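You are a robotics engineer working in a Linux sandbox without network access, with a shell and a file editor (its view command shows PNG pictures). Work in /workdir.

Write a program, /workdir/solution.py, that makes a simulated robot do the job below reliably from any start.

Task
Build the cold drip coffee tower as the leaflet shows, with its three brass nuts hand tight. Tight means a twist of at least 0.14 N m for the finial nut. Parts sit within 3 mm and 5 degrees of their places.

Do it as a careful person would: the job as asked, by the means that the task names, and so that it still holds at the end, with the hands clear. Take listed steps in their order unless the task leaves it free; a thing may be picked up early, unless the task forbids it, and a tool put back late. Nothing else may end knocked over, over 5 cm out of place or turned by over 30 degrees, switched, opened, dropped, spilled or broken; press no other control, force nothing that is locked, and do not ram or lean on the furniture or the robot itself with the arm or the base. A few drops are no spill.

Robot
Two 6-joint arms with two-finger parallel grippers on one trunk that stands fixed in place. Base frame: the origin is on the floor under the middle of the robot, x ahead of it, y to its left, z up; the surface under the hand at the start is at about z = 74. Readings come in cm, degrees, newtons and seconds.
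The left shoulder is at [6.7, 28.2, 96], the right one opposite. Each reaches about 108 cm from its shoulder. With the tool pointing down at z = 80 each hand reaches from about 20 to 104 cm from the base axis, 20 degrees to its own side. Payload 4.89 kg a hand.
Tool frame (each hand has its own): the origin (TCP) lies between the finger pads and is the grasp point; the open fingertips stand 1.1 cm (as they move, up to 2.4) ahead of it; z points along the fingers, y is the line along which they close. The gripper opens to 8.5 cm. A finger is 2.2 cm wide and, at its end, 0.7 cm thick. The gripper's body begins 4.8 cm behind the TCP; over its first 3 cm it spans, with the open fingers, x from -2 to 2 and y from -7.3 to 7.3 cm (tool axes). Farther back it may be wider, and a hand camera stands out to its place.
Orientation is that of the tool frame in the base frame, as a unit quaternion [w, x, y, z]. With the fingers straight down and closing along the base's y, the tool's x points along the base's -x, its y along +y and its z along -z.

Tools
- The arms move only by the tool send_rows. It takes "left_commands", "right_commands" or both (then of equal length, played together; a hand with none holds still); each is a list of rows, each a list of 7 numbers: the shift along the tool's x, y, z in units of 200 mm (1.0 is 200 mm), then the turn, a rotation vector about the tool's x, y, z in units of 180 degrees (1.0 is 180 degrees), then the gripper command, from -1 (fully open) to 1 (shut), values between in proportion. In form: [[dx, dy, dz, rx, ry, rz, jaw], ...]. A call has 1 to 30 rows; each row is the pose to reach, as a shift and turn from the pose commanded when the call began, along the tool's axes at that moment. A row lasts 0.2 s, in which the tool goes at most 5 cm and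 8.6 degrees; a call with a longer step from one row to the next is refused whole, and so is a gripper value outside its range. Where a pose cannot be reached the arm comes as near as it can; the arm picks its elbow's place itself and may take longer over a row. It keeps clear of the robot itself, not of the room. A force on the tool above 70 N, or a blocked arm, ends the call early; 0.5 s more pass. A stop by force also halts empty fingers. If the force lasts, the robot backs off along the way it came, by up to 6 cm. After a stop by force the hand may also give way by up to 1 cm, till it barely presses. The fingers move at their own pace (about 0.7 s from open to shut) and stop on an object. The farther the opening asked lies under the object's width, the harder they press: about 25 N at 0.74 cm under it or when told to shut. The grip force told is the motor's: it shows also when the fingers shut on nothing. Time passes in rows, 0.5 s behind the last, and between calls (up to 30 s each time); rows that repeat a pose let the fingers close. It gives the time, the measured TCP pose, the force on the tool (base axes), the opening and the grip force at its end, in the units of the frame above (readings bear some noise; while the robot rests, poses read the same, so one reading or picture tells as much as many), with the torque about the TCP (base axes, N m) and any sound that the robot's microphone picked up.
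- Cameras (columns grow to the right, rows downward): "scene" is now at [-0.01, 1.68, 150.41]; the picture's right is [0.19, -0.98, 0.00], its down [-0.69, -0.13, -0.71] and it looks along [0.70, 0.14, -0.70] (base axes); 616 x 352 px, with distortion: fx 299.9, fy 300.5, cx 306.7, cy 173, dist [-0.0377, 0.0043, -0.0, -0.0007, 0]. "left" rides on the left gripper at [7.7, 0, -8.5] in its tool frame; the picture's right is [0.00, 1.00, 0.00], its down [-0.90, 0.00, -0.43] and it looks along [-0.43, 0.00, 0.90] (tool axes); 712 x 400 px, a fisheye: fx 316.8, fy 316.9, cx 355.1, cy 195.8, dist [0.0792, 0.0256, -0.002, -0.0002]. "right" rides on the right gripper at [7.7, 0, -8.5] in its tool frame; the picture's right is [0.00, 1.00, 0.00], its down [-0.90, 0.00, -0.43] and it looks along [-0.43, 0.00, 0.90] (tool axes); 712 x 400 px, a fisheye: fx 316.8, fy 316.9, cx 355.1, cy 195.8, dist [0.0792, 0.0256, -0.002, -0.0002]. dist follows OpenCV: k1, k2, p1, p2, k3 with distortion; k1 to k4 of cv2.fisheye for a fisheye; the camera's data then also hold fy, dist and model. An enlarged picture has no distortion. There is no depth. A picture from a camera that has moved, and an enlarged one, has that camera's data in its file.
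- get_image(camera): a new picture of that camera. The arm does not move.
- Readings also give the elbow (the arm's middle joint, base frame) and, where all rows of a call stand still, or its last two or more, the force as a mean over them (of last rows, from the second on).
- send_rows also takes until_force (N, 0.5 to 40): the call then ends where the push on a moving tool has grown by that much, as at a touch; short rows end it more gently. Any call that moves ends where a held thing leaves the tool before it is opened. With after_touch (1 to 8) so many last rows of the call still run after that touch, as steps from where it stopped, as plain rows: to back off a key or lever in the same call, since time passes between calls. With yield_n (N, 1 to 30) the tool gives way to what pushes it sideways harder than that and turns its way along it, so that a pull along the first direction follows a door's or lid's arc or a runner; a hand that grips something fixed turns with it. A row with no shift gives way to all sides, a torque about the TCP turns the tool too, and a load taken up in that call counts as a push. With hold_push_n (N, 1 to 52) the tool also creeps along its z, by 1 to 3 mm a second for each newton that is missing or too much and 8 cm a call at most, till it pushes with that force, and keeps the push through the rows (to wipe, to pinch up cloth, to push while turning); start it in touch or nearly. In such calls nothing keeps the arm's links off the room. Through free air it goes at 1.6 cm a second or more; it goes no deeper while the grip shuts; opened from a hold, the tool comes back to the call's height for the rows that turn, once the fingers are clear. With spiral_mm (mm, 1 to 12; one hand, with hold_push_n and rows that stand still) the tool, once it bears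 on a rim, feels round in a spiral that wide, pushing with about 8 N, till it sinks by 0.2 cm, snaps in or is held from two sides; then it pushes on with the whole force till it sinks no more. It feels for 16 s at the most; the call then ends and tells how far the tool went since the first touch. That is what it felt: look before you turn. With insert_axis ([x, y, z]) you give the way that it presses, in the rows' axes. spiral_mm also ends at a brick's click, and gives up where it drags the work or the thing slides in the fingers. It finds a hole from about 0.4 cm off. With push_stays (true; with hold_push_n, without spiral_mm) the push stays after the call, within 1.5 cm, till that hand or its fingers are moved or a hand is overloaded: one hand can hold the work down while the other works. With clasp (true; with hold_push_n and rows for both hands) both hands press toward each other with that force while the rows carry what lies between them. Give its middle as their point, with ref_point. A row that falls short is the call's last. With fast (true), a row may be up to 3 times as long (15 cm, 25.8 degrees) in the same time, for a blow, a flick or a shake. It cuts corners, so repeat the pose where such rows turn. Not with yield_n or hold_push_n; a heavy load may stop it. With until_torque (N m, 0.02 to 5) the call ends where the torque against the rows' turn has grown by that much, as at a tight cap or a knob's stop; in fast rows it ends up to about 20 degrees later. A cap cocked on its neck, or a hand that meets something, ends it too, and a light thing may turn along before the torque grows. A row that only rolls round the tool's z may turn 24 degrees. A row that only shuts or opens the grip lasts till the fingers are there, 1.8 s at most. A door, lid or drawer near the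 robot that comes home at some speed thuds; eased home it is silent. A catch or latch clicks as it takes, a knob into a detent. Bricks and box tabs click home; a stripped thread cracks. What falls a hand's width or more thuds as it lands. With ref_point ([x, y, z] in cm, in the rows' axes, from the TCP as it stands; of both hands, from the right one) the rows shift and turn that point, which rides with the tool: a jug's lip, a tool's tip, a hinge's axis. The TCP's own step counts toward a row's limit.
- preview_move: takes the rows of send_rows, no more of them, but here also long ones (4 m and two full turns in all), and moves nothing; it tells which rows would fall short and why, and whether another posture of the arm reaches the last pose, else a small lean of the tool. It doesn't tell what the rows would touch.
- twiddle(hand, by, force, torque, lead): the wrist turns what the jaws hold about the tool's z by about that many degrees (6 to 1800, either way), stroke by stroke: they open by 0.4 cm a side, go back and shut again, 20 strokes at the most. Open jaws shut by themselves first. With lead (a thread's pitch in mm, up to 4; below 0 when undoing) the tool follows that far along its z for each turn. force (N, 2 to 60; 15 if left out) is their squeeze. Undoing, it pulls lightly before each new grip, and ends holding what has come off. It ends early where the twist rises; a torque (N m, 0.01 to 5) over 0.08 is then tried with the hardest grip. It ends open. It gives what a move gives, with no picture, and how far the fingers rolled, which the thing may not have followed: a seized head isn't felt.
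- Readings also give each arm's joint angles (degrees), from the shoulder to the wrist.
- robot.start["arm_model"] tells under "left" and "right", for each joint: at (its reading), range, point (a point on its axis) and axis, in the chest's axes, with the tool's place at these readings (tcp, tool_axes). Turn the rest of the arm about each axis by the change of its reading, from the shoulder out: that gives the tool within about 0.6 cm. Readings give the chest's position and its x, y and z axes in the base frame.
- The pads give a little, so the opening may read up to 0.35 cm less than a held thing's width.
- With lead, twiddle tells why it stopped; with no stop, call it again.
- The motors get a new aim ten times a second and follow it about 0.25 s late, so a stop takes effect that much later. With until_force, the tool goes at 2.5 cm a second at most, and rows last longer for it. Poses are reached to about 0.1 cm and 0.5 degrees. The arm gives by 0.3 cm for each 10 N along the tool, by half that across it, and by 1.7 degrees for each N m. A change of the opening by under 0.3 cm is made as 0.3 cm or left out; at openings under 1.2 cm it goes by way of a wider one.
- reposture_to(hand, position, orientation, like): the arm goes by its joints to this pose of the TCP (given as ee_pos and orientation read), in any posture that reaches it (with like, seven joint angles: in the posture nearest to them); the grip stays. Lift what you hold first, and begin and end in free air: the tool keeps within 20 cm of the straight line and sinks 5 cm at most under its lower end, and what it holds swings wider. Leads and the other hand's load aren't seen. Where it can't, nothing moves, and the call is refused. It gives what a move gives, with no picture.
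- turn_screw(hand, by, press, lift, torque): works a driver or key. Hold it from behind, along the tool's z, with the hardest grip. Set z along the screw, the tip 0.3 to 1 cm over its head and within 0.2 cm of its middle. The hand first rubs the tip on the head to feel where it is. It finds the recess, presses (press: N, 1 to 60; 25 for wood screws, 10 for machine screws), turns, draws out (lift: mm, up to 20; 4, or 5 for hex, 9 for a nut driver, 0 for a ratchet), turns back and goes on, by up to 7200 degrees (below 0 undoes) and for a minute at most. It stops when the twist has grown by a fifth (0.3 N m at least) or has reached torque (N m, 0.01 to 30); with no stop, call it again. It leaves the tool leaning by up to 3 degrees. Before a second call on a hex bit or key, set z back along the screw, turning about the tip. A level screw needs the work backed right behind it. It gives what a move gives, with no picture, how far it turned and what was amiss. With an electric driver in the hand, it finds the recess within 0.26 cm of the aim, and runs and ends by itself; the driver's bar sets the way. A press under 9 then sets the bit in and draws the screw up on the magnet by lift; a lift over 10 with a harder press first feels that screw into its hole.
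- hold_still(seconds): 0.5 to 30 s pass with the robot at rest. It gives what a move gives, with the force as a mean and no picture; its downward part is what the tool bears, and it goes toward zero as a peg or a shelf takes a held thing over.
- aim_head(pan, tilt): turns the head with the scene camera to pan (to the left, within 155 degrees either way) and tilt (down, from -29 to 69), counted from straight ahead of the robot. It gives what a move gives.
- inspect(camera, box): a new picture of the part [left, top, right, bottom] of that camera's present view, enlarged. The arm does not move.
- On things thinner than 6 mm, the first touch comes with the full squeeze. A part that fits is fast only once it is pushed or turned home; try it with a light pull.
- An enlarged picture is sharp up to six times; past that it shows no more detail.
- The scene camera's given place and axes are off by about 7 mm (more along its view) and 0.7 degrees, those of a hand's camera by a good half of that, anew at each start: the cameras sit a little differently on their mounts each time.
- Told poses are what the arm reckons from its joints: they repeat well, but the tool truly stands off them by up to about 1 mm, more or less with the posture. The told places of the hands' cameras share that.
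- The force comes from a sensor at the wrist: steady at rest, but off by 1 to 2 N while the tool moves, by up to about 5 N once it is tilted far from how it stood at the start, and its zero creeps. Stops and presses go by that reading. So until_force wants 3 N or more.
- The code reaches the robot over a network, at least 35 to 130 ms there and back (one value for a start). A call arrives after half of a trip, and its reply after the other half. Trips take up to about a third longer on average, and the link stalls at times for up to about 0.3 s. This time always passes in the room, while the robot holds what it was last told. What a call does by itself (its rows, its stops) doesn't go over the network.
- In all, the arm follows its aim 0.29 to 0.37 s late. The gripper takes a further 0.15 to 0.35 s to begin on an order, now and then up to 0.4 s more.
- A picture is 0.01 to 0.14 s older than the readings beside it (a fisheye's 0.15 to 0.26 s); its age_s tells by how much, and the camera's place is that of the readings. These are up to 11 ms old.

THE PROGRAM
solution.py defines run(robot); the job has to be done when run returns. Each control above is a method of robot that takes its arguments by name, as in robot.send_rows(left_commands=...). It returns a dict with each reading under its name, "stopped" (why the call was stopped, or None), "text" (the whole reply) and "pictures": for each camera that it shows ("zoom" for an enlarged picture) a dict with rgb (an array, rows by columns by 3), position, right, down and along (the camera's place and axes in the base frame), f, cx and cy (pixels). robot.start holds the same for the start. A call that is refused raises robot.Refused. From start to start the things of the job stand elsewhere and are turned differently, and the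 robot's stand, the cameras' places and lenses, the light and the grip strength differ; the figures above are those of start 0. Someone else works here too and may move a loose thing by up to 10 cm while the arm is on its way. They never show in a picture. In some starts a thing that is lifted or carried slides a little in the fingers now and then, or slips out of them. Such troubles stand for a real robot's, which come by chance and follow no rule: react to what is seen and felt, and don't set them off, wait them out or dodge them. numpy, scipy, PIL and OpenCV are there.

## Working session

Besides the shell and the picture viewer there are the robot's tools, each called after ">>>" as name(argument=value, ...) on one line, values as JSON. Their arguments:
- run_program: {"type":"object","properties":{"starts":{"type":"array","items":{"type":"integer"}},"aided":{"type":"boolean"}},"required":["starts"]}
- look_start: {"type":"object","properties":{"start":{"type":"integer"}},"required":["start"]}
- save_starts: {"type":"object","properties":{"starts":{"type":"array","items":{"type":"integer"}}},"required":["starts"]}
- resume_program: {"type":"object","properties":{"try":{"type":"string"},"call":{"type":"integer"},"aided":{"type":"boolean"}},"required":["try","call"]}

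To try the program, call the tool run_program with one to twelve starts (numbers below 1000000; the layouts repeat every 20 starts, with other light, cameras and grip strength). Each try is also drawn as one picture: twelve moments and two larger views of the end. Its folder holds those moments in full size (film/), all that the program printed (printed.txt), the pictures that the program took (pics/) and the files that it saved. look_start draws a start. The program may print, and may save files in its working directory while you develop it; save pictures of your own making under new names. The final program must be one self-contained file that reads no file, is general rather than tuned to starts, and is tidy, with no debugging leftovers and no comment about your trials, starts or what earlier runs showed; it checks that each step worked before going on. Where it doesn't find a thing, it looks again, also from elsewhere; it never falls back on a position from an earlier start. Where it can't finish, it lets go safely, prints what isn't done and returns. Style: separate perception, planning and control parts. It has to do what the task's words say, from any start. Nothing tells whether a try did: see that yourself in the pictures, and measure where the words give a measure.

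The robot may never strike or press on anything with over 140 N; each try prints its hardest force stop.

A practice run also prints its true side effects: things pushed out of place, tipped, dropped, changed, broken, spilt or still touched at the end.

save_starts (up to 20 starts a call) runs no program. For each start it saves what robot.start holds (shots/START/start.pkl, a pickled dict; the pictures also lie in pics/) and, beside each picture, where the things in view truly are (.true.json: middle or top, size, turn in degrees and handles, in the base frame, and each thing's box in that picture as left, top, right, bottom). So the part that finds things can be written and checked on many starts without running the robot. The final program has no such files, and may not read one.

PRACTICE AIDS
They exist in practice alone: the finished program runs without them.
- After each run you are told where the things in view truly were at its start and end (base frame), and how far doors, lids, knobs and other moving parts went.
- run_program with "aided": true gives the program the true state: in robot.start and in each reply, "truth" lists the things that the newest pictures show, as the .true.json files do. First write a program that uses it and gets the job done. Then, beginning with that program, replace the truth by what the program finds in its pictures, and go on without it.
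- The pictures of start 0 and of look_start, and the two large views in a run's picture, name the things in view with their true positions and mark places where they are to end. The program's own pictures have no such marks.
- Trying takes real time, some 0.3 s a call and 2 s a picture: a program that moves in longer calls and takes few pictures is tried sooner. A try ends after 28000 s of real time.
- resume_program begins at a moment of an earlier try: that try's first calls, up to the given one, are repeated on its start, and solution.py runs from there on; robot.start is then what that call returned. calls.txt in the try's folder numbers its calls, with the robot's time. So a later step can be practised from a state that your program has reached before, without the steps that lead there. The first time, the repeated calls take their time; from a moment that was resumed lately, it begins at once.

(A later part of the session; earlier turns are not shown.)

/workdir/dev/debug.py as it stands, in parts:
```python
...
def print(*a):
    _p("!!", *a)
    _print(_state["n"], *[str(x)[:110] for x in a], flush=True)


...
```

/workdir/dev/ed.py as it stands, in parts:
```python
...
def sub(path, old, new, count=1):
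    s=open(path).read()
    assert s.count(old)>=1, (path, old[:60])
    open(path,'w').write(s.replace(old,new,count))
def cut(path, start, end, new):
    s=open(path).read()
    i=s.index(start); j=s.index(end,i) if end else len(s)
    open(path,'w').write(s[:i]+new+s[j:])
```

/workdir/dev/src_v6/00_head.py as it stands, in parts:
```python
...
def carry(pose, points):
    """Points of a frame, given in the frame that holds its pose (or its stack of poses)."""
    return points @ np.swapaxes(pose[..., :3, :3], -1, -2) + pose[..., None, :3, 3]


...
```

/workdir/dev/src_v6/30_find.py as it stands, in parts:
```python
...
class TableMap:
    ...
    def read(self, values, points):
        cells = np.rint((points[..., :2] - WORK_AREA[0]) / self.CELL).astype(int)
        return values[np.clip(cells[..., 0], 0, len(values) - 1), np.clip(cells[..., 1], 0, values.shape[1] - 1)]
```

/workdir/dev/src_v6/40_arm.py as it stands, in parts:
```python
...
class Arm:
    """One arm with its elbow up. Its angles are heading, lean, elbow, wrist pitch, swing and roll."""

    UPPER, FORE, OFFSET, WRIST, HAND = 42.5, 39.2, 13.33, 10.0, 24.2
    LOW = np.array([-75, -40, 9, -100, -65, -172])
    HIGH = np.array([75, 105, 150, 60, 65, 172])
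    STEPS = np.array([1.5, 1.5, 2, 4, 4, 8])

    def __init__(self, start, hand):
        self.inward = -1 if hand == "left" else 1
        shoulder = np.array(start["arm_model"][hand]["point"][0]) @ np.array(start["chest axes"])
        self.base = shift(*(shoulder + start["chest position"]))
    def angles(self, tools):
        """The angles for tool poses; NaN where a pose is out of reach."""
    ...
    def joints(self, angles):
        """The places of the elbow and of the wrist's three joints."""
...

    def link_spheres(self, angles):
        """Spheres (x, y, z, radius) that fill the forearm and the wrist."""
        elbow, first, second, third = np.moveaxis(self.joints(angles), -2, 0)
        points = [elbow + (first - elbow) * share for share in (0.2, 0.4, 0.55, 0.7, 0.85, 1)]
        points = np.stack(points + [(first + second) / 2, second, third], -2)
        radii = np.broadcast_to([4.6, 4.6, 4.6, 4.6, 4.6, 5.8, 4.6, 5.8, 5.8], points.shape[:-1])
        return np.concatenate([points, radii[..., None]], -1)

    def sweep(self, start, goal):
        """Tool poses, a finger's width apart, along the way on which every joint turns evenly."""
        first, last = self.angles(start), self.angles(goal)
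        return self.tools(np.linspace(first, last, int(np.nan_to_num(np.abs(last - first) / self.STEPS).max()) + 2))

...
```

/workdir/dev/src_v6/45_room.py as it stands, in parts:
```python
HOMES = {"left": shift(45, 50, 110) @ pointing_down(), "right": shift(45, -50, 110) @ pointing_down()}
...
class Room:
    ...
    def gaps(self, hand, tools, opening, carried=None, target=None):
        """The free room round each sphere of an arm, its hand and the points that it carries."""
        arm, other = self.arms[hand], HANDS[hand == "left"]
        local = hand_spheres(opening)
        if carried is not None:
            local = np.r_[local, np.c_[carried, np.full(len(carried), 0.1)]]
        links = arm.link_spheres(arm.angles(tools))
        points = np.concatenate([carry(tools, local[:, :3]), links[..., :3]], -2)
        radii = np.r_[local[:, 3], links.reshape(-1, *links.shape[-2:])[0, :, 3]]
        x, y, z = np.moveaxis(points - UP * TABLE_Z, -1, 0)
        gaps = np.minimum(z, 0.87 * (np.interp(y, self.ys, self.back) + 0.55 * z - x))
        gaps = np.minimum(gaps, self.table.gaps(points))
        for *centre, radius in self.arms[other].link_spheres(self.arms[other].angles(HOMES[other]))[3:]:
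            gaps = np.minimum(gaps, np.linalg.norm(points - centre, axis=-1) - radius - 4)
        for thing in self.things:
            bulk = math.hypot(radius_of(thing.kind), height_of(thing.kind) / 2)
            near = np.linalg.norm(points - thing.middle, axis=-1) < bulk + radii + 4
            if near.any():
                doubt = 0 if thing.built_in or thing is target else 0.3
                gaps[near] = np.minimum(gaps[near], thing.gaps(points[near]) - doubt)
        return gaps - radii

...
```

```bash
cd /workdir; sed -i '/for g in grasps_of/,+1d' /tmp/lean.py; python /tmp/lean.py; cat dev/src/50_grasp.py
```

```text
24 27 studded column tool [ 77.335 -19.171  82.134] angles [-29.4  69.8  30.   -9.1 -12.  -52.4]
  joints [[40.8, 22.4, 110.6], [74.5, 3.5, 103.9], [67.9, -8.1, 103.9], [76.5, -13.0, 105.5]]
     studded column [34.6 -1.8 -3.4] 3.8
29 34 studded column tool [ 77.387 -16.226  82.479] angles [-28.2  64.3  41.2 -10.9 -10.1 -42.5]
  joints [[39.8, 23.9, 114.4], [73.1, 6.0, 104.0], [66.8, -5.7, 104.0], [75.4, -10.4, 105.9]]
     studded column [32.1 -0.9 -4.6] 4.73
34 44 water glass tool [95.789 12.231 81.653] angles [ -6.8  73.8  22.2  -7.1 -13.4 -62.4]
  joints [[46.6, 37.2, 107.9], [85.3, 32.6, 103.8], [83.7, 19.3, 103.8], [93.5, 18.1, 105.0]]
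34 53 valve tool [68.845 -4.499 77.698] angles [-29.   59.5  51.7  13.1   7.4 -30.1]
  joints [[38.1, 24.2, 117.5], [70.0, 6.5, 103.3], [63.6, -5.1, 103.3], [72.1, -9.9, 101.1]]
     shelf [36.3 -2.7 -4.5] 5.22
37 54 studded column tool [ 77.173 -16.329  82.627] angles [-28.3  63.9  41.8 -11.1 -10.1 -41.5]
  joints [[39.6, 23.9, 114.7], [72.8, 6.0, 104.1], [66.5, -5.8, 104.1], [75.1, -10.4, 106.0]]
     studded column [32.8 -1.1 -4.6] 4.72


# For each kind: its width between the pads, the height of the fingertips on it, the greatest pitch.
GRIPS = {
    "carafe": (5.2, 5.6, 52), "funnel": (5.4, 0.2, 45), "filter holder": (6.0, 1.62, 52),
    "filter disc": (1.2, 0.55, 45), "barrel": (5.2, 2.8, 52), "spreader": (5.4, 0.35, 45), "nut": (2.2, 0.12, 45),
    "valve": (4.5, 1.9, 52), "water glass": (5.9, 5.5, 52), "lid": (1.6, 1.5, 45),
    "long column": (2.0, 8.0, 30), "studded column": (2.0, 6.2, 30),
}
# For each kind that can fall over: the height on its axis where it is then taken, and the lowest and highest such.
LYING_GRIPS = {"carafe": (6.6, 6.6, 6.6), "barrel": (3.0, 1.5, 4.3), "nut": (1.1, 0.4, 1.1), "valve": (2.6, 2.6, 2.6),
               "water glass": (5.5, 4.0, 8.0), "long column": (7.5, 0.5, 11.3), "studded column": (6.0, 0.5, 9.5)}
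PITCHES = (0, 15, -15, 30, -30, 38, -38, 45, -45, 52, -52)
SPARE_OPENING, RELEASE_OPENING = 1.4, 0.9


@dataclass
class Grasp:
    """The tool's pose in a part's frame, and what goes with it."""
    tool: np.ndarray
    width: float
    pitch: float
    back_off: float
    slack: float = 0.4
    spare: float = SPARE_OPENING

    @property
    def gape(self):
        """The opening with which the fingers go in."""
        return self.width + self.spare

    @property
    def squeeze(self):
        """The opening to ask for a firm hold."""
        return self.width - self.slack - 0.7

    def holds(self, width):
        """Whether the fingers' opening fits a hold on the part."""
        return -self.slack < width - self.width < 0.35


@dataclass
class Move:
    """How a hand takes a thing to a seat. The spin is a turn of the thing that doesn't show."""
    thing: Thing
    hand: str
    grasp: Grasp
    spin: np.ndarray
    seat: np.ndarray
    cost: float

    @property
    def taking(self):
        return self.thing.pose @ self.spin @ self.grasp.tool

    def over_seat(self, height):
        return shift(z=height) @ self.seat @ self.grasp.tool


def pinch(frame, width, low, pitch, top):
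    """A grasp across the frame's y, with the fingertips at the height low."""
    sine, cosine = abs(math.sin(math.radians(pitch))), math.cos(math.radians(pitch))
    pads = shift(z=low + 0.38 + 0.72 * (sine + cosine)) @ pointing_down(0, pitch)
    tool = pads @ shift(z=1.1 - finger_reach(width))
    return Grasp(frame @ tool, width, pitch, max(7.0, top - low + 3))


NUT_GRASP = pinch(np.eye(4), *GRIPS["nut"][:2], 0, 0)


def lying_pinch(kind, pitch, along, low=0.15):
    """A grasp on a part that lies on its side: the fingertips go past its axis, but stay so high over the table."""
    width, sine, cosine = GRIPS[kind][0], abs(math.sin(math.radians(pitch))), math.cos(math.radians(pitch))
    past = min(1.1, (LYING_RADIUS[kind] - low - 1.1 * cosine) / sine)
    return Grasp(shift(z=along) @ pointing_down(0, pitch) @ shift(z=past - finger_reach(width)), width, pitch, 7.0)


def cramped_grasps(thing):
    """Grasps for a part that lies close to other things: anywhere along it, and with the fingers barely open."""
    if not thing.lying:
        return []
    _, first, last = LYING_GRIPS[thing.kind]
    alongs = np.linspace(first, last, 1 + math.ceil((last - first) / 2.5))
    lows = (0.15, 1.2) if thing.kind in COLUMNS else (0.15,)
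    return [replace(lying_pinch(thing.kind, side * pitch, along, low), spare=0.6)
            for along, low, pitch, side in itertools.product(alongs, lows, (25, 45, 65, 90), (1, -1))]


def grasps_of(thing, pitches=(-90, 90)):
    kind = thing.kind
    if thing.lying:
        grasps = [lying_pinch(kind, side * pitch, LYING_GRIPS[kind][0])
                  for pitch in (38, 45, 52, 60, 90) for side in (1, -1)]
    elif kind == "shelf":
        # One finger goes into the bore and the other outside an edge.
        grasps = [pinch(turn(z=yaw) @ shift(y=(edge + 1.75) / 2) @ turn(z=flip), edge - 1.75, 0.14, pitch, 8)
                  for yaw, edge in ((0, 8.05), (90, 7.2), (180, 4.95), (270, 7.2))
                  for flip in (0, 180) for pitch in (0, 10, -10, 20, -20)]
    else:
        width, low, steepest = GRIPS[kind]
        grasps = [pinch(np.eye(4), width, low, pitch, height_of(kind)) for pitch in PITCHES if abs(pitch) <= steepest]
    return [grasp for grasp in grasps if pitches[0] <= grasp.pitch <= pitches[1]]


def spins_of(kind):
    return turns(2, np.arange(0, 360, 360 if kind == "shelf" else 90 if kind in ANGULAR else 10))


def first_lift(kind):
    """How far a thing has to go straight up: columns stand on pegs."""
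    return 2.5 if kind in COLUMNS else 1.2


def hover_height(kind, depth=0.0):
    """How high over its seat a part is looked at, with the fingers clear of it afterwards."""
    low = GRIPS[kind][1] if kind in GRIPS else 0
    return max(depth + 4.0, height_of(kind) - low + 1.5)


def pick_efforts(room, hand, thing, grasp, spins):
    tools = thing.pose @ spins @ grasp.tool
    way_in = tools[:, None] @ shifts(2, -grasp.back_off * np.array([0, 0.12, 0.3, 0.6, 1]))
    lifted = shift(z=first_lift(thing.kind)) @ tools[:, None]
    askew = 20 * np.abs(tools[:, 2, 1])
    return askew + room.effort(hand, np.concatenate([way_in, lifted], 1), grasp.gape, target=thing)


def place_efforts(room, way, seats, hover):
    tools = seats @ way.grasp.tool
    way_in = shifts(2, hover * np.array([0, 0.15, 0.4, 0.7, 1])) @ tools[:, None]
    askew = 20 * np.abs(tools[:, 2, 1])
    return askew + room.imagined([way.thing]).effort(way.hand, way_in, way.grasp.width + RELEASE_OPENING)


def ways_to_pick(room, thing, grasps):
    """For each hand and grasp that can take a thing, the best spin. The seat is left open."""
    spins = spins_of(thing.kind)
    for grasp, hand in itertools.product(grasps, HANDS):
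        costs = pick_efforts(room, hand, thing, grasp, spins)
        if np.isfinite(costs.min()):
            awkward = abs(grasp.pitch) / 7 + 3 * (grasp.pitch > 30) + 10 * (SPARE_OPENING - grasp.spare)
            yield Move(thing, hand, grasp, spins[costs.argmin()], None, costs.min() + awkward)


def ways_to_snatch(room, nut):
    """For each hand, a way to get a nut out of an awkward place: from any side, however it lies.

    The nut then counts as upright in the fingers, so it is put down with the tool plumb, any way up.
    """
    grasp = replace(pinch(np.eye(4), 2.95, 0.15, 0, 0), slack=0.95)
    tools = np.array([pinch(np.eye(4), grasp.width, low, pitch, 0).tool
                      for low in (0.15, 0.45) for pitch in (0, 30, -30, 45, -45, -60, -70, -78)])
    spins = inverse(nut.pose) @ nut.footing @ combined(spins_of("nut"), tools) @ inverse(grasp.tool)
    for hand in HANDS:
        costs = pick_efforts(room, hand, nut, grasp, spins)
        if np.isfinite(costs.min()):
            yield Move(nut, hand, grasp, spins[costs.argmin()], None, costs.min())


def can_pick(room, thing, pitches=(-90, 90)):
    return next(ways_to_pick(room, thing, grasps_of(thing, pitches)), None) is not None


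def can_carry(room, move, hover):
    """Whether a free way leads from where a thing is taken or held to over its seat."""
    load = carry(inverse(move.grasp.tool), Thing(move.thing.kind, np.eye(4)).outline(80))
    lifted = shift(z=first_lift(move.thing.kind)) @ move.taking
    return room.imagined([move.thing]).route(move.hand, way_out(move, lifted), move.over_seat(hover),
                                             move.grasp.width, load) is not None


def way_out(move, lifted):
    """A nut may lie under a shelf, and has to come out the way that the fingers went in."""
    return lifted @ shift(z=-move.grasp.back_off * np.hypot(*lifted[:2, 2]) * (move.thing.kind == "nut"))


def cheapest(room, moves, hover):
    """The cheapest of some moves that can be carried through, or None."""
    moves = sorted((move for move in moves if np.isfinite(move.cost)), key=lambda move: move.cost)
    return next((move for move in moves[:4] if can_carry(room, move, hover)), None)


def completed(room, way, seat, hover):
    """A way to pick, with the best spin for setting the thing on a seat."""
    seats = seat @ spins_of(way.thing.kind)
    costs = way.cost + place_efforts(room, way, seats, hover)
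    return replace(way, seat=seats[costs.argmin()], cost=costs.min())


def fitting_move(room, thing, seat, hover):
    """A move into the tower, with the tool so upright that its camera sees the seat."""
    ways = ways_to_pick(room, thing, grasps_of(thing, (-15, 30)))
    return cheapest(room, (completed(room, way, seat, hover) for way in ways), hover)


def tightening_hand(room, nut):
    """The hand that is best placed to turn a nut on its stud, with its wrist going round."""
    def effort(hand):
        tool = nut.pose @ NUT_GRASP.tool
        tools = tool @ turns(2, room.arms[hand].angles(tool)[5] + either_way(140, 20))
        return room.effort(hand, np.array([tools, shift(z=4) @ tools]), NUT_GRASP.width + RELEASE_OPENING, nut).sum()

    hand = min(HANDS, key=effort)
    if np.isinf(effort(hand)):
        raise Mishap("no arm can turn the nut")
    return hand


def free_seats(room, thing, lying, keep_off):
    """Poses in which a thing may stand or lie on bare table, the handiest first."""
    table, radius, rest = room.table, radius_of(thing.kind), on_its_side(thing.kind) if lying else np.eye(4)
    yaws = np.arange(0, 360, 45 if Thing(thing.kind, rest).shows_its_yaw else 360)
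    places = table.points[::6, ::6].reshape(-1, 3)
    seats = combined(shifts(0, places[:, 0]) @ shifts(1, places[:, 1]) @ shift(z=TABLE_Z), turns(2, yaws)) @ rest
    axes = carry(seats, np.linspace(0, height_of(thing.kind), 1 + 4 * lying)[:, None] * UP)
    gaps = np.minimum(table.read(table.inside, axes) - 3, table.read(table.from_clutter, axes))
    for other in room.things:
        if other is not thing:
            gaps = np.minimum(gaps, other.gaps(axes, level=True) - (3 if other.kind == "foot" else 0))
    for pose in keep_off:
        gaps = np.minimum(gaps, np.linalg.norm(axes - place_of(pose), axis=-1) - radius_of("foot"))
    gaps, middles = gaps.min(1) - radius, axes.mean(1)
    reach = np.array([np.linalg.norm((middles - place_of(arm.base))[:, :2], axis=1) for arm in room.arms.values()])
    costs = (np.maximum(7 - gaps, 0) + 0.15 * np.linalg.norm(middles - place_of(thing.pose), axis=1)
             + np.maximum(reach.min(0) - 84, 0) + 0.15 * np.maximum(reach.max(0) - 88, 0))
    costs[(gaps < 1.5) | (axes[..., 0].max(1) + radius > 97)] = np.inf
    for _ in range(30 * len(yaws)):
        if np.isfinite(costs.min()):
            yield seats[costs.argmin()]
            costs[alike(seats, seats[costs.argmin()], 4)] = np.inf


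def is_handy(room, thing):
    return can_pick(room, thing, (0, 0))


def setting_down(room, ways, useful, keep_off=(), lying=False):
    """One of some ways to pick a thing, completed by a free spot where useful(room, thing) holds; or None."""
    if not ways:
        return None
    thing = ways[0].thing
    hover = hover_height(thing.kind)
    for seat in free_seats(room, thing, lying, keep_off):
        move = cheapest(room, (completed(room, way, seat, hover) for way in ways), hover)
        if move:
            parked = Thing(thing.kind, move.seat)
            if useful(room.imagined([thing], [parked]), parked):
                return move
    return None


def best_ways(room, thing, grasps):
    return sorted(ways_to_pick(room, thing, grasps), key=lambda way: way.cost)[:10]


def parking_move(room, thing, useful=is_handy, keep_off=()):
    """A move to a free spot where useful(room, thing) holds afterwards, or None.

    A fallen part that can't be stood up at once is first laid down where it can.
    """
    move = setting_down(room, best_ways(room, thing, grasps_of(thing, (-60, 60))), useful, keep_off)
    if move is None and thing.lying:
        ways = best_ways(room, thing, grasps_of(thing) + cramped_grasps(thing))
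        move = setting_down(room, ways, lambda then, parked: can_pick(then, parked, (-45, -45)), keep_off, lying=True)
    if move is None and thing.kind == "nut":
        move = setting_down(room, list(ways_to_snatch(room, thing)), is_handy, keep_off)
    return move


def shedding_move(room, move):
    """The move under way, changed so that it ends on a free spot of the table."""
    for lying in (False, True)[:1 + (move.thing.kind in LYING_RADIUS)]:
        shed = setting_down(room, [move], can_pick, lying=lying)
        if shed:
            return shed
    raise Mishap(f"there is no free spot for the {move.thing.kind}")


def barring(room, way):
    """The loose parts that keep the arm from picking in this way."""
    others = [part for part in room.loose_parts() if part is not way.thing]
    return [part for part in others if np.isinf(
        pick_efforts(room.imagined(others, [part]), way.hand, way.thing, way.grasp, way.spin[None])[0])]


def freeing_move(room, thing, useful=is_handy, keep_off=()):
    """A move that parks a thing or, where the arm can't get at it, one of the parts in the way."""
    move = parking_move(room, thing, useful, keep_off)
    if move:
        return move
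    bare = room.imagined([part for part in room.loose_parts() if part is not thing])
    ways = ways_to_pick(bare, thing, grasps_of(thing) + cramped_grasps(thing))
    for way in sorted(ways, key=lambda way: len(barring(room, way)) + 0.1 * way.cost)[:24]:
        for part in barring(room, way):
            move = parking_move(room, part, lambda then, parked: is_handy(then, parked)
                                and parked not in barring(then, way), keep_off)
            if move:
                return move
    return None
```

```bash
cd /workdir; cat dev/simall.sh; bash dev/simall.sh; cp /tmp/p0.txt /tmp/p0_old.txt; cp /tmp/p1.txt /tmp/p1_old.txt; cat /tmp/p0.txt /tmp/p1.txt | cut -c1-260; cat dev/src/15_solids.py dev/src/58_steps.py; grep -n "def hand_spheres" -A32 dev/src/*.py | cut -d- -f3- | cut -c1-140
```

```text
export OMP_NUM_THREADS=1 OPENBLAS_NUM_THREADS=1; cd /workdir; (python dev/simplan.py 0 1 2 3 4 5 6 7 8 9 > /tmp/p0.txt 2>&1 & python dev/simplan.py 10 11 12 13 14 15 16 17 18 19 > /tmp/p1.txt 2>&1; wait); cat /tmp/p0.txt /tmp/p1.txt
0 18 park filter disc park nut Tl Tl [82. 18.]->[75. 11.] cara:l funn:l long:r long:r long:r15 shel:l filt:l15 filt:l15 barr:r spre:l stud:r stud:l stud:r15 shel:l20 tl nut:l15 tl nut:l15 tl nut:l15 valv:r15 wate:r15 lid:l15
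1 16 park filter disc Tl Tl [81.  7.]->[72.  1.] cara:l funn:l long:r long:r long:r shel:l filt:l filt:r15 barr:r spre:r stud:r stud:r stud:r shel:l tl nut:l15 tr nut:r15 tr nut:l15 valv:r wate:r30 lid:r15
2 16 Tl Tl [79.  8.]->[72.  6.] cara:l15 funn:l long:r long:r long:r15 shel:l filt:l filt:r15 barr:r spre:r stud:r stud:r stud:r15 shel:l tl nut:l15 tl nut:l15 tl nut:l30 valv:r15 wate:r30 lid:r15
3 14 Tl Tl [82. -0.]->[73. -1.] cara:l funn:l long:r long:r long:r shel:l filt:l filt:l15 barr:r spre:r stud:r stud:r stud:r15 shel:l tl nut:l15 NUT:l-38 tl nut:l15 NUT:l-38 tr nut:l15 valv:r wate:r30 lid:r15
4 17 park nut Tl15 Tl Tl15 [80. 23.]->[68. 15.] cara:l funn:l long:r long:r long:r shel:l filt:l filt:r15 barr:l15 spre:l stud:l stud:r stud:r15 shel:l tl nut:l-15 tl nut:r15 tl nut:r30 valv:l wate:l15 lid:l15
5 15 park nut Tr15 Tr15 Tr15 [85.  9.]->[72.  8.] cara:l funn:l long:r long:r long:r shel:l filt:l filt:l-15 barr:r spre:r stud:r stud:r stud:r15 shel:l tl nut:l15 tl nut:l15 tl nut:r15 valv:r15 wate:r15 lid:r15
6 15 park valve Tl Tl Tl [88.  5.]->[76.  5.] cara:l funn:l long:r long:r long:r15 shel:l filt:l filt:r30 barr:r spre:r stud:r stud:r stud:r15 shel:l tl nut:l15 tl nut:l15 tr nut:r15 valv:r15 WATER:l-45 wate:r15 lid:l15
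7 14 park nut Tl Tl [82. 16.]->[74. 12.] cara:l15 funn:l long:r long:r15 long:r15 shel:l filt:l filt:r15 barr:l spre:r15 stud:r stud:r15 stud:l15 shel:l tl nut:l15 tl nut:r15 tl nut:r30 VALVE:r-38 valv:r15 wate:l15 lid:l15
8 20 park nut park nut Tr Tr Tr Tr [87.  4.]->[74. -8.] cara:l funn:l long:r long:r long:r shel:l filt:l filt:r15 barr:r STUDD:r STUDD:r STUDD:r WATER:r30 SPREA:r-45 spre:l15 stud:r stud:r stud:r shel:l tr nut:r15 tr nut:l15 tr nut:l15 valv:r wate:l15 lid:r15
9 17 park filter disc park lid Tl Tl Tl [86. 19.]->[74. 11.] cara:l funn:l15 long:r long:r long:r15 shel:l filt:l filt:r15 barr:r15 spre:l stud:r stud:l15 stud:r15 shel:l tl nut:l15 tl nut:l15 tl nut:r15 valv:r15 WATER:l-45 wate:l15 lid:l15
10 22 park nut park nut park water glass Tl15 Tl15 Tl15 Tr Tr [101.   3.]->[77.  1.] cara:l funn:l long:r long:r long:r shel:l filt:l filt:r15 STUDD:r STUDD:r STUDD:r BARRE:r-52 barr:r spre:r stud:r stud:r stud:r15 shel:l tr nut:r15 tl nut:r15 tl nut:r15 valv:r15 wate:r15 lid:r15
11 15 Tl [77. 14.]->[75. 10.] cara:l funn:l long:r long:r long:r15 shel:l filt:l filt:l15 barr:r15 spre:r15 stud:r stud:r15 stud:l15 shel:l tl nut:l15 tl nut:r15 tl nut:r30 valv:r15 wate:r30 lid:r30
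12 17 park barrel Tl Tl [83. 11.]->[74.  9.] cara:l funn:l long:r long:r long:r15 shel:l filt:l filt:r15 barr:r spre:l stud:r stud:r stud:r15 shel:l tl nut:l15 tl nut:r15 tl nut:l15 valv:r15 WATER:l-52 wate:r15 lid:r15
13 19 park filter disc Tl Tl [80. 24.]->[72. 20.] cara:l funn:l long:r long:l long:l15 shel:l filt:l filt:l15 barr:r30 spre:r15 stud:l15 stud:l15 stud:l30 shel:l tl nut:l15 tl nut:r15 tl nut:l15 VALVE:l-45 valv:l-15 wate:r30 lid:r30
14 17 park barrel park nut Tl Tl [77. 20.]->[69. 15.] cara:l funn:l long:r long:r long:l15 shel:l filt:l filt:r15 barr:r spre:r stud:r stud:l stud:r15 shel:l tl nut:l15 tl nut:r15 tl nut:r15 valv:l-15 wate:r15 lid:l30
15 14 park nut park valve Tl Tl Tl [86. 20.]->[75.  9.] cara:l funn:l long:r long:r15 long:r15 shel:l filt:l filt:r15 barr:r30 spre:l stud:r stud:r15 stud:r30 shel:l tl nut:l15 tl nut:r15 tl nut:r30 valv:r15 wate:l30 LID:r-38 lid:r30
16 14 park filter disc Tl [77. 15.]->[74. 11.] cara:l funn:l long:r long:r long:r15 shel:l filt:l filt:r15 barr:r spre:r15 stud:r stud:r15 stud:r15 shel:l tl nut:l15 tl nut:l15 tl nut:r30 valv:r30 WATER:r-45 wate:r15 lid:r30
17 13 Tl Tl Tl [82.  3.]->[72. -0.] cara:l funn:l long:r long:r long:r shel:l filt:l filt:r15 barr:r30 spre:r stud:r stud:r stud:r shel:l tr nut:r15 tl nut:l15 tl nut:l15 valv:r WATER:r-45 wate:r lid:r15
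18 17 park nut park valve Tr Tr [81.  3.]->[74. -4.] cara:l funn:l long:r long:r long:r shel:l filt:l filt:r-15 barr:r30 spre:r15 stud:r stud:r stud:r shel:l tl nut:l15 tr nut:l15 tr nut:l15 valv:r WATER:r-38 wate:r lid:r15
19 17 park nut park nut park nut Tr15 Tr15 Tr15 Tl [90.  9.]->[72.  3.] cara:l funn:l long:r long:r long:r shel:l filt:l filt:r15 barr:r spre:r stud:r stud:r stud:r shel:l tl nut:l15 tr nut:r15 tl nut:l-15 valv:r15 wate:r15 lid:r15
0 18 park filter disc park nut Tl Tl [82. 18.]->[75. 11.] cara:l funn:l long:r long:r long:r15 shel:l filt:l15 filt:l15 barr:r spre:l stud:r stud:l stud:r15 shel:l20 tl nut:l15 tl nut:l15 tl nut:l15 valv:r15 wate:r15 lid:l15
1 16 park filter disc Tl Tl [81.  7.]->[72.  1.] cara:l funn:l long:r long:r long:r shel:l filt:l filt:r15 barr:r spre:r stud:r stud:r stud:r shel:l tl nut:l15 tr nut:r15 tr nut:l15 valv:r wate:r30 lid:r15
2 16 Tl Tl [79.  8.]->[72.  6.] cara:l15 funn:l long:r long:r long:r15 shel:l filt:l filt:r15 barr:r spre:r stud:r stud:r stud:r15 shel:l tl nut:l15 tl nut:l15 tl nut:l30 valv:r15 wate:r30 lid:r15
3 14 Tl Tl [82. -0.]->[73. -1.] cara:l funn:l long:r long:r long:r shel:l filt:l filt:l15 barr:r spre:r stud:r stud:r stud:r15 shel:l tl nut:l15 NUT:l-38 tl nut:l15 NUT:l-38 tr nut:l15 valv:r wate:r30 lid:r15
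4 17 park nut Tl15 Tl Tl15 [80. 23.]->[68. 15.] cara:l funn:l long:r long:r long:r shel:l filt:l filt:r15 barr:l15 spre:l stud:l stud:r stud:r15 shel:l tl nut:l-15 tl nut:r15 tl nut:r30 valv:l wate:l15 lid:l15
5 15 park nut Tr15 Tr15 Tr15 [85.  9.]->[72.  8.] cara:l funn:l long:r long:r long:r shel:l filt:l filt:l-15 barr:r spre:r stud:r stud:r stud:r15 shel:l tl nut:l15 tl nut:l15 tl nut:r15 valv:r15 wate:r15 lid:r15
6 15 park valve Tl Tl Tl [88.  5.]->[76.  5.] cara:l funn:l long:r long:r long:r15 shel:l filt:l filt:r30 barr:r spre:r stud:r stud:r stud:r15 shel:l tl nut:l15 tl nut:l15 tr nut:r15 valv:r15 WATER:l-45 wate:r15 lid:l15
7 14 park nut Tl Tl [82. 16.]->[74. 12.] cara:l15 funn:l long:r long:r15 long:r15 shel:l filt:l filt:r15 barr:l spre:r15 stud:r stud:r15 stud:l15 shel:l tl nut:l15 tl nut:r15 tl nut:r30 VALVE:r-38 valv:r15 wate:l15 lid:l15
8 20 park nut park nut Tr Tr Tr Tr [87.  4.]->[74. -8.] cara:l funn:l long:r long:r long:r shel:l filt:l filt:r15 barr:r STUDD:r STUDD:r STUDD:r WATER:r30 SPREA:r-45 spre:l15 stud:r stud:r stud:r shel:l tr nut:r15 tr nut:l15 tr nut:l15 valv:r wate:l15 lid:r15
9 17 park filter disc park lid Tl Tl Tl [86. 19.]->[74. 11.] cara:l funn:l15 long:r long:r long:r15 shel:l filt:l filt:r15 barr:r15 spre:l stud:r stud:l15 stud:r15 shel:l tl nut:l15 tl nut:l15 tl nut:r15 valv:r15 WATER:l-45 wate:l15 lid:l15
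10 22 park nut park nut park water glass Tl15 Tl15 Tl15 Tr Tr [101.   3.]->[77.  1.] cara:l funn:l long:r long:r long:r shel:l filt:l filt:r15 STUDD:r STUDD:r STUDD:r BARRE:r-52 barr:r spre:r stud:r stud:r stud:r15 shel:l tr nut:r15 tl nut:r15 tl nut:r15 valv:
11 15 Tl [77. 14.]->[75. 10.] cara:l funn:l long:r long:r long:r15 shel:l filt:l filt:l15 barr:r15 spre:r15 stud:r stud:r15 stud:l15 shel:l tl nut:l15 tl nut:r15 tl nut:r30 valv:r15 wate:r30 lid:r30
12 17 park barrel Tl Tl [83. 11.]->[74.  9.] cara:l funn:l long:r long:r long:r15 shel:l filt:l filt:r15 barr:r spre:l stud:r stud:r stud:r15 shel:l tl nut:l15 tl nut:r15 tl nut:l15 valv:r15 WATER:l-52 wate:r15 lid:r15
13 19 park filter disc Tl Tl [80. 24.]->[72. 20.] cara:l funn:l long:r long:l long:l15 shel:l filt:l filt:l15 barr:r30 spre:r15 stud:l15 stud:l15 stud:l30 shel:l tl nut:l15 tl nut:r15 tl nut:l15 VALVE:l-45 valv:l-15 wate:r30 lid:r30
14 17 park barrel park nut Tl Tl [77. 20.]->[69. 15.] cara:l funn:l long:r long:r long:l15 shel:l filt:l filt:r15 barr:r spre:r stud:r stud:l stud:r15 shel:l tl nut:l15 tl nut:r15 tl nut:r15 valv:l-15 wate:r15 lid:l30
15 14 park nut park valve Tl Tl Tl [86. 20.]->[75.  9.] cara:l funn:l long:r long:r15 long:r15 shel:l filt:l filt:r15 barr:r30 spre:l stud:r stud:r15 stud:r30 shel:l tl nut:l15 tl nut:r15 tl nut:r30 valv:r15 wate:l30 LID:r-38 lid:r30
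16 14 park filter disc Tl [77. 15.]->[74. 11.] cara:l funn:l long:r long:r long:r15 shel:l filt:l filt:r15 barr:r spre:r15 stud:r stud:r15 stud:r15 shel:l tl nut:l15 tl nut:l15 tl nut:r30 valv:r30 WATER:r-45 wate:r15 lid:r30
17 13 Tl Tl Tl [82.  3.]->[72. -0.] cara:l funn:l long:r long:r long:r shel:l filt:l filt:r15 barr:r30 spre:r stud:r stud:r stud:r shel:l tr nut:r15 tl nut:l15 tl nut:l15 valv:r WATER:r-45 wate:r lid:r15
18 17 park nut park valve Tr Tr [81.  3.]->[74. -4.] cara:l funn:l long:r long:r long:r shel:l filt:l filt:r-15 barr:r30 spre:r15 stud:r stud:r stud:r shel:l tl nut:l15 tr nut:l15 tr nut:l15 valv:r WATER:r-38 wate:r lid:r15
19 17 park nut park nut park nut Tr15 Tr15 Tr15 Tl [90.  9.]->[72.  3.] cara:l funn:l long:r long:r long:r shel:l filt:l filt:r15 barr:r spre:r stud:r stud:r stud:r shel:l tl nut:l15 tr nut:r15 tl nut:l-15 valv:r15 wate:r15 lid:r15


def box(width, depth, low, high, at=np.eye(4), bore=-99.0):
    """A solid: its frame, its half sizes, its corner radius, its heights and the radius of its bore."""
    return at, (width / 2, depth / 2, 0.0, low, high, bore)


def drum(radius, low, high, bore=-99.0):
    return np.eye(4), (0.0, 0.0, radius, low, high, bore)


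SOLIDS = {
    "full rack": [box(15.6, 11, 0, 1)],
    "rack": [box(15.6, 11, 0, 1)] + [box(0.9, 0.9, 0, 1.5, seat) for _, seat in RACK_SEATS],
    "foot": [box(16, 14.6, 0, 2, FOOT_MIDDLE), drum(4.2, 2, 2.5)] + [box(1, 1, 2, 3.5, post) for post in POSTS],
    "shelf": [box(14.4, 13, 0, 1.2, SHELF_MIDDLE, bore=2.07)],
    "long column": [box(2, 2, 0, 11.8), box(1, 1, 11.8, 14.5)],
    "studded column": [box(2, 2, 0, 10), box(1, 1, 10, 11.2), drum(0.3, 11.2, 12.4)],
    "carafe": [drum(3.8, 0, 3.8), drum(3.3, 3.8, 5), drum(2.6, 5, 8)],
    "funnel": [drum(2.7, 0, 2)],
    "filter holder": [drum(3, 0, 1.9), drum(3, 1.9, 3.1, bore=2.65)],
    "filter disc": [drum(2.57, 0, 0.4), drum(0.6, 0.4, 2.2)],
    "barrel": [drum(2.6, 0, 5.8)],
    "spreader": [drum(2.7, 0, 1.7)],
    "nut": [drum(1.1, 0, 2.6)],
    "valve": [drum(2.5, 0, 1.8), drum(2.25, 1.8, 3.4)],
    "water glass": [drum(2.95, 0, 9)],
    "lid": [drum(2.95, 0, 1.4), drum(0.8, 1.4, 2.8)],
}
COLUMNS = ("long column", "studded column")
ANGULAR = ("foot", "shelf", "rack", "full rack", *COLUMNS)
FLAT_TOPS = {"foot": 2.0, "shelf": 1.2, "rack": 1.0}
LYING_RADIUS = {"long column": 1.0, "studded column": 1.0, "nut": 1.08, "barrel": 2.6, "water glass": 2.95,
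                "carafe": 3.8, "valve": 2.35}


def height_of(kind):
    return max(size[4] for _, size in SOLIDS[kind])


def radius_of(kind):
    return max(math.hypot(size[0], size[1]) + size[2] + apart(at, np.eye(4)) for at, size in SOLIDS[kind])


def on_its_side(kind):
    """The pose of a part that has fallen over, with its middle above the origin."""
    return shift(-height_of(kind) / 2, 0, LYING_RADIUS[kind]) @ turn(y=90)


@dataclass(eq=False)
class Thing:
    kind: str
    pose: np.ndarray
    score: float = 1.0
    built_in: bool = False
    tight: bool = False
    leans: bool = False

    @property
    def middle(self):
        return place_of(self.pose @ shift(z=height_of(self.kind) / 2))

    @property
    def lying(self):
        return tilt_of(self.pose) > 45

    @property
    def footing(self):
        """The upright pose under its middle, on whatever bears it."""
        rise = LYING_RADIUS[self.kind] if self.lying else height_of(self.kind) / 2
        return shift(*(self.middle - rise * UP))

    @property
    def shows_its_yaw(self):
        return self.lying or self.kind in ANGULAR

    def nudged(self, xs, ys, yaws):
        """Its poses once it is shifted on the level and turned about its middle."""
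        middle = shift(*self.middle)
        return shifts(0, xs) @ shifts(1, ys) @ middle @ turns(2, yaws) @ inverse(middle) @ self.pose

    def gaps(self, points, level=False):
        """How far points lie outside the thing, or outside its footprint if level."""
        if level and self.lying:
            return self.gaps(points * (1, 1, 0) + self.middle * UP)
        gaps = np.full(points.shape[:-1], np.inf)
        local = carry(inverse(self.pose), points)
        for at, (half_x, half_y, radius, low, high, bore) in SOLIDS[self.kind]:
            x, y, z = np.moveaxis(carry(inverse(at), local), -1, 0)
            x, y = np.abs(x) - half_x, np.abs(y) - half_y
            side = np.hypot(np.maximum(x, 0), np.maximum(y, 0)) + np.minimum(np.maximum(x, y), 0) - radius
            if not level:
                side = np.maximum(side, bore - np.hypot(local[..., 0], local[..., 1]))
                end = np.maximum(low - z, z - high)
                side = np.hypot(np.maximum(side, 0), np.maximum(end, 0)) + np.minimum(np.maximum(side, end), 0)
            gaps = np.minimum(gaps, side)
        return gaps

    def outline(self, count=60):
        """Points spread over the thing's edges."""
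        return carry(self.pose, thinned(SHAPES[self.kind].edges, count)[:, :3])


@dataclass(eq=False)
class Stage:
    """A part, its pose over the foot or the topmost shelf, and how deep it engages what bears it."""
    kind: str
    base: str
    offset: np.ndarray
    depth: float

    @property
    def hover(self):
        return hover_height(self.kind, self.depth)


# A nut's seat is where its thread begins to bite, this high over the shelf.
THREAD_RUN = 0.57
LEAFLET = [
    Stage("carafe", "foot", shift(z=2), 0.5),
    Stage("funnel", "foot", shift(z=9.08), 0.9),
    *[Stage("long column", "foot", post @ shift(z=2), 1.5) for post in POSTS],
    Stage("shelf", "foot", shift(z=13.8), 2.7),
    Stage("filter holder", "shelf", shift(z=-0.3), 1.5),
    Stage("filter disc", "shelf", shift(z=1.6), 1.2),
    Stage("barrel", "shelf", shift(z=2.0), 0.8),
    Stage("spreader", "shelf", shift(z=7.08), 0.7),
    *[Stage("studded column", "shelf", post @ shift(z=1.2), 1.5) for post in POSTS],
    Stage("shelf", "shelf", shift(z=11.2), 2.4),
    *[Stage("nut", "shelf", post @ shift(z=1.2 + THREAD_RUN), 1.2 - THREAD_RUN) for post in POSTS],
    Stage("valve", "shelf", shift(z=-0.2), 1.4),
    Stage("water glass", "shelf", shift(z=1.6), 1.6),
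    Stage("lid", "shelf", shift(z=9.8), 0.8),
]


def base_of(room, stage):
    """The foot or shelf that a stage is measured from."""
    bases = room.of_kind(stage.base, built_in=True) or room.of_kind(stage.base)
    return max(bases, key=lambda thing: thing.pose[2, 3])


def seat_of(room, stage):
    return level(base_of(room, stage).pose) @ stage.offset


def with_stages(room, stages):
    """The room as it will be once these stages stand."""
    for stage in stages:
        room = room.imagined(added=[Thing(stage.kind, seat_of(room, stage), built_in=True)])
    return room


def rescuing_move(room, stages):
    """A move that fetches a part which the next stage would put out of the arms' reach, or None."""
    bare = room.imagined(room.loose_parts())
    for part in room.loose_parts():
        if part.kind != stages[0].kind and not can_pick(with_stages(bare, stages[:1]).imagined(added=[part]), part):
            move = freeing_move(room, part, lambda then, parked: can_pick(
                with_stages(then, stages[:[stage.kind for stage in stages].index(parked.kind)]), parked, (0, 15)))
            if move:
                return move
    return None


def due(stages):
    """The stages that may be done next, in any order."""
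    return list(itertools.takewhile(lambda stage: stage.kind == stages[0].kind, stages))


def perches_under(room, stages, thing):
    """The seats, and the rims over them, on which a part may have landed that slipped at its pose."""
    near = [stage for stage in due(stages) if stage.kind == thing.kind and apart(seat_of(room, stage), thing.pose) < 9]
    return [shift(z=height) @ seat_of(room, stage) for stage in near for height in (0, stage.depth)]


def stud_under(room, stages, thing):
    """The stage whose stud a nut sits on upright, or None."""
    return next((stage for stage in due(stages) if stage.kind == thing.kind == "nut" and tilt_of(thing.pose) < 8
                 and np.linalg.norm(place_of(thing.pose - seat_of(room, stage))) < 0.45), None)


def next_move(room, stages):
    """The next move for the stages that are left, and the stage that it fits (None if it only parks)."""
    righting = (freeing_move(room, part) for part in room.loose_parts() if part.lying)
    move = next(filter(None, righting), None) or rescuing_move(room, stages)
    if move:
        return move, None
    now, parts = due(stages), room.of_kind(stages[0].kind)
    fits = [(fitting_move(room, part, seat_of(room, stage), stage.hover), stage) for stage in now for part in parts]
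    if any(move for move, _ in fits):
        return min((fit for fit in fits if fit[0]), key=lambda fit: fit[0].cost)
    seat, hover = seat_of(room, now[0]), now[0].hover
    for plan, part in itertools.product((parking_move, freeing_move), parts):
        move = plan(room, part, lambda then, parked: fitting_move(then, parked, seat, hover))
        if move:
            return move, None
    raise Mishap(f"no arm finds a way to fit the {stages[0].kind}")
dev/src/10_models.py:181:def hand_spheres(opening):
    """Spheres that fill the gripper, its camera and its mount, in the tool's frame."""
    finger = finger_spheres(opening)
    body = [(0, -2, -6.8, 2.1), (0, 2, -6.8, 2.1), (-3.6, 0, -10, 2.2), (5, 0, -11, 1.8), (8.1, 0, -9.8, 2.2),
            (0, 0, -12.5, 4.3), (0, 0, -16.5, 4.3), (0, 0, -20.5, 4.5)]
    return np.r_[finger, finger * (1, -1, 1, 1), body]
```

```bash
cd /workdir; python - <<'E'
exec(open('/workdir/dev/ed.py').read())
cut('40_arm.py','    def link_spheres','    def sweep','''    def link_points(self, angles):
        """The middles of spheres, all of the links' radius, that fill the forearm and the wrist's housings."""
        elbow, first, second, third = np.moveaxis(self.joints(angles), -2, 0)
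        links = ((elbow, first, (0.2, 0.35, 0.5, 0.6, 0.7, 0.8, 0.9)), (first, second, (-0.17, 0.17, 0.55)),
                 (second, third, (-0.22, 0.25, 1)))
        return np.stack([start + (end - start) * share for start, end, shares in links for share in shares], -2)

''')
sub('40_arm.py','    UPPER, FORE, OFFSET, WRIST, HAND = 42.5, 39.2, 13.33, 10.0, 24.2','    UPPER, FORE, OFFSET, WRIST, HAND, RADIUS = 42.5, 39.2, 13.33, 10.0, 24.2, 5.7')
sub('45_room.py','''        links = arm.link_spheres(arm.angles(tools))
        points = np.concatenate([carry(tools, local[:, :3]), links[..., :3]], -2)
        radii = np.r_[local[:, 3], links.reshape(-1, *links.shape[-2:])[0, :, 3]]
''','''        links = arm.link_points(arm.angles(tools))
        points = np.concatenate([carry(tools, local[:, :3]), links], -2)
        radii = np.r_[local[:, 3], np.full(links.shape[-2], Arm.RADIUS)]
''')
sub('45_room.py','''        for *centre, radius in self.arms[other].link_spheres(self.arms[other].angles(HOMES[other]))[3:]:
            gaps = np.minimum(gaps, np.linalg.norm(points - centre, axis=-1) - radius - 4)
''','''        for centre in self.arms[other].link_points(self.arms[other].angles(HOMES[other]))[4::2]:
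            gaps = np.minimum(gaps, np.linalg.norm(points - centre, axis=-1) - Arm.RADIUS - 4)
''')
E
grep -n link_spheres dev/src/*.py dev/*.py; time bash dev/simall.sh > /tmp/all.txt; python - <<'E'
import re
old=open('/tmp/p0_old.txt').read().split('\n')[:10]+open('/tmp/p1_old.txt').read().split('\n')[:10]
new=open('/tmp/all.txt').read().split('\n')
for a,b in zip(old,new):
    if a.split(' ',2)[2:]!=b.split(' ',2)[2:]: print(b.split(' ',2)[:2], b.split(']')[-1][:240])
print(len(new))
E
```

```text
['4', '15']  cara:l funn:l long:r long:r long:r shel:l filt:l filt:r15 barr:l15 spre:l stud:l stud:r stud:r15 shel:l tl nut:l-15 tl nut:r15 tl nut:r30 valv:l wate:l30 lid:r15
['6', '16']  cara:l funn:l long:r long:r long:r15 shel:l filt:l filt:r30 barr:r spre:r stud:r stud:r stud:r15 shel:l tl nut:l15 tl nut:l15 tr nut:r15 valv:r15 WATER:l-45 wate:r15 lid:r15
['9', '19']  cara:l funn:l15 long:r long:r long:r15 shel:l filt:l filt:r15 barr:r15 spre:l stud:r stud:r15 stud:l15 shel:l tl nut:l15 tl nut:l15 tl nut:r15 valv:r15 WATER:l-45 wate:l15 lid:l15
['13', '16']  cara:l funn:l long:r long:l long:l15 shel:l filt:l filt:l15 barr:r30 spre:r15 stud:l15 stud:r15 stud:l30 shel:l tl nut:r15 tl nut:l15 tl nut:l15 VALVE:l-45 valv:l-15 wate:r30 lid:r30
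['14', '15']  cara:l funn:l long:r long:r long:l15 shel:l filt:l filt:r15 barr:r spre:r stud:r stud:l stud:r15 shel:l tl nut:l15 tl nut:r15 tl nut:r15 valv:l30 wate:r15 lid:l30
21
real	2m46.473s
user	5m14.150s
sys	0m14.444s
```

```bash
cd /workdir; cat >> /tmp/lean.py <<'E'
    print('   link gaps',room.gaps('left',T[None],3.0)[0,-13:].round(1))
E
python /tmp/lean.py | grep -v joints; sed -n 1,99p dev/src/10_models.py; sed -n 150,190p dev/src/10_models.py
```

```text
24 27 studded column tool [ 77.335 -19.171  82.134] angles [-29.4  69.8  30.   -9.1 -12.  -52.4]
     studded column [34.6 -1.8 -3.4] 3.8
   link gaps [29.6 28.6 27.6  5.8  2.2 -0.8 -1.9 -0.3  1.1  4.9 23.9 24.6 25.8]
29 34 studded column tool [ 77.387 -16.226  82.479] angles [-28.2  64.3  41.2 -10.9 -10.1 -42.5]
     studded column [32.1 -0.9 -4.6] 4.73
   link gaps [32.6 31.1 29.5  3.8  0.7 -0.9 -0.1  0.9  3.3  5.8 23.9 24.8 26.2]
34 44 water glass tool [95.789 12.231 81.653] angles [ -6.8  73.8  22.2  -7.1 -13.4 -62.4]
   link gaps [27.3 26.5  6.6  6.5  6.8  7.2 23.8 22.8 23.9  2.4 -1.3  2.7 17.1]
34 53 valve tool [68.845 -4.499 77.698] angles [-29.   59.5  51.7  13.1   7.4 -30.1]
     shelf [36.3 -2.7 -4.5] 5.22
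   link gaps [35.  32.9 30.7  6.4  3.3  1.4 -0.4 -0.9  1.5 23.6 24.1 23.1 21.4]
37 54 studded column tool [ 77.173 -16.329  82.627] angles [-28.3  63.9  41.8 -11.1 -10.1 -41.5]
     studded column [32.8 -1.1 -4.6] 4.72
   link gaps [32.9 31.3 29.7  4.3  1.2 -0.8 -0.4  1.5  2.8  5.7 23.9 24.9 26.3]
# ======================================================================================
# Part models
# ======================================================================================

TABLE, BLACK, WALNUT, BEECH, BRASS, AMBER, GLASS, STEEL, CHINA = range(9)


class Shape:
    """What a camera can see of a solid: points on its edges and faces, and its triangles.

    An edge row holds a point, the edge's direction, the normals of its two faces and
    whether it is sharp. A face row holds a point, its normal, its material and its area.
    """

    def __init__(self, edges=(), faces=(), triangles=()):
        self.edges = np.array(edges, float).reshape(-1, 13)
        self.faces = np.array(faces, float).reshape(-1, 8)
        self.triangles = np.array(triangles, float).reshape(-1, 3, 3)

    def __add__(self, other):
        return Shape(np.r_[self.edges, other.edges], np.r_[self.faces, other.faces],
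                     np.r_[self.triangles, other.triangles])

    def at(self, pose):
        edges, faces, rot = self.edges.copy(), self.faces.copy(), pose[:3, :3]
        edges[:, :12] = (edges[:, :12].reshape(-1, 3) @ rot.T).reshape(-1, 12)
        faces[:, :6] = (faces[:, :6].reshape(-1, 3) @ rot.T).reshape(-1, 6)
        edges[:, :3] += place_of(pose)
        faces[:, :3] += place_of(pose)
        return Shape(edges, faces, carry(pose, self.triangles))


def spread(a, b, spacing):
    count = max(1, round(np.linalg.norm(b - a) / spacing))
    return [a + (b - a) * (k + 0.5) / count for k in range(count)]


def edge_rows(a, b, first, second, sharp=True, spacing=0.3):
    return [np.r_[point, unit(b - a), first, second, sharp] for point in spread(a, b, spacing)]


def swept(rings, material, smooth):
    """The skin over a stack of closed rings of corners, listed from the underside on."""
    edges, faces, triangles, see_through = [], [], [], material in (GLASS, AMBER)
    lower, upper = rings[:-1], rings[1:]
    lower_next, upper_next = np.roll(lower, -1, 1), np.roll(upper, -1, 1)
    normals = unit(np.cross(upper_next - lower, upper - lower_next))
    for i, j in np.ndindex(normals.shape[:2]):
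        a, b, c, d, normal = lower[i, j], lower_next[i, j], upper_next[i, j], upper[i, j], normals[i, j]
        if i and j % max(1, round(0.2 / max(np.linalg.norm(b - a), 0.02))) == 0:
            before = -normal if see_through else normals[i - 1, j]
            edges += edge_rows(a, b, before, normal, before @ normal < 0.95)
        if abs(normal[2]) < 0.95:
            edges += edge_rows(a, d, normals[i, j - 1], normal, not smooth)
        if not see_through:
            triangles += [(a, b, c), (a, c, d)]
        if not smooth or j % 2:
            lines = spread(np.r_[a, b], np.r_[d, c], 1.0)
            for line in lines:
                points = spread(line[:3], line[3:], 0.8)
                area = np.linalg.norm(line[3:] - line[:3]) * np.linalg.norm(d - a) * (1 + smooth)
                faces += [np.r_[p, normal, material, area / len(lines) / len(points)] for p in points]
    return Shape(edges, faces, triangles)


def ring(radius, z, count=40):
    angles = np.linspace(0, 2 * np.pi, count, endpoint=False)
    return np.c_[radius * np.cos(angles), radius * np.sin(angles), np.full(count, z)]


def lathe(profile, material):
    """A round body from its outline of (radius, height) corners."""
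    return swept(np.array([ring(radius, z) for radius, z in profile]), material, True)


def block(width, depth, profile, material):
    """A square-cornered body from its outline of (inset, height) corners, closed at both ends."""
    signs = np.array([[1, -1], [1, 1], [-1, 1], [-1, -1]])
    halves = [(0, 0, profile[0][1])] + [(width / 2 - e, depth / 2 - e, z) for e, z in profile]
    halves.append((0, 0, profile[-1][1]))
    rings = [np.c_[signs * (x, y), np.full(4, z)] for x, y, z in halves]
    return swept(np.array(rings), material, False)


def slab(width, depth, low, high, material):
    return block(width, depth, [(0, low), (0, high)], material)


def drawn(corners, normals):
    """A closed line on a surface: the rim of a hole, a groove, the edge of a mesh."""
    return Shape([row for a, b, normal in zip(corners, np.roll(corners, -1, 0), normals)
                  for row in edge_rows(a, b, normal, normal)])


def circle(radius, z, on_top=True):
    return drawn(ring(radius, z), [UP] * 40 if on_top else ring(1, 0))


def rectangle(x0, y0, x1, y1, z=0.0):
                       (2.4, 1.62), (2.4, 1), (0.5, 1), (0.4, 0.6)], STEEL) + circle(2.71, 1, False),
    "nut": (lathe([(0, 0), (1.08, 0.02), (1.08, 1.4), (1.06, 1.7), (1, 1.9), (0.695, 2.38), (0, 2.6)], BRASS)
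            + circle(1.095, 1.4, False)),
    "valve": lathe([(0, 0), (1.82, 0), (1.97, 0.15), (1.97, 1.4), (2.5, 1.45), (2.5, 1.78), (2.25, 1.8),
                    (2.25, 3.38), (2, 3.4), (1.89, 3.3), (1.89, 1.8), (0.3, 1.8), (0.2, 1.4)], BRASS),
    "water glass": lathe([(0, 0), (1.78, 0), (1.78, 1.8), (2.95, 2.95), (2.95, 9), (2.64, 9), (2.64, 2.95)], GLASS),
    "lid": (lathe([(0, 0), (2.4, 0), (2.52, 0.12), (2.52, 0.8), (2.85, 0.8), (2.95, 0.9), (2.95, 1.3),
                   (2.85, 1.4), (0, 1.4)], WALNUT) + lathe([(0.8, 1.4), (0.8, 2.6), (0.6, 2.8), (0, 2.8)], BRASS)),
}
SHAPES["rack"] = slab(15.6, 11, 0, 1, BEECH)
SHAPES["full rack"] = SHAPES["rack"] + total(SHAPES[kind].at(seat) for kind, seat in RACK_SEATS)


CAMERA_PLACE = np.array([7.7, 0.0, -8.5])
WIDE_OPEN = 8.5


def finger_reach(opening):
    """How far the fingertips stand ahead of the TCP."""
    return float(np.interp(opening, [2.0, 3.4, 5.3, 6.5, 8.5], [2.45, 2.4, 2.1, 1.9, 1.1]))


def finger_spheres(opening):
    """Spheres (x, y, z, radius) that fill the finger on the tool's +y side and its links."""
    pad, tip = opening / 2, finger_reach(opening)
    end = [(x, pad + 0.38, tip - 0.38, 0.38) for x in (-0.72, 0, 0.72)]
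    shaft = [(x, pad + 0.7, tip - back, 0.72) for x in (-0.5, 0.5) for back in (1.2, 1.9, 2.6, 3.3)]
    links = np.linspace((0, pad + 1.6, tip - 5.2, 1.6), (0, 5.2, -7.8, 2.0), 4)
    return np.array(end + shaft + list(links))


def hand_spheres(opening):
    """Spheres that fill the gripper, its camera and its mount, in the tool's frame."""
    finger = finger_spheres(opening)
    body = [(0, -2, -6.8, 2.1), (0, 2, -6.8, 2.1), (-3.6, 0, -10, 2.2), (5, 0, -11, 1.8), (8.1, 0, -9.8, 2.2),
            (0, 0, -12.5, 4.3), (0, 0, -16.5, 4.3), (0, 0, -20.5, 4.5)]
    return np.r_[finger, finger * (1, -1, 1, 1), body]
```

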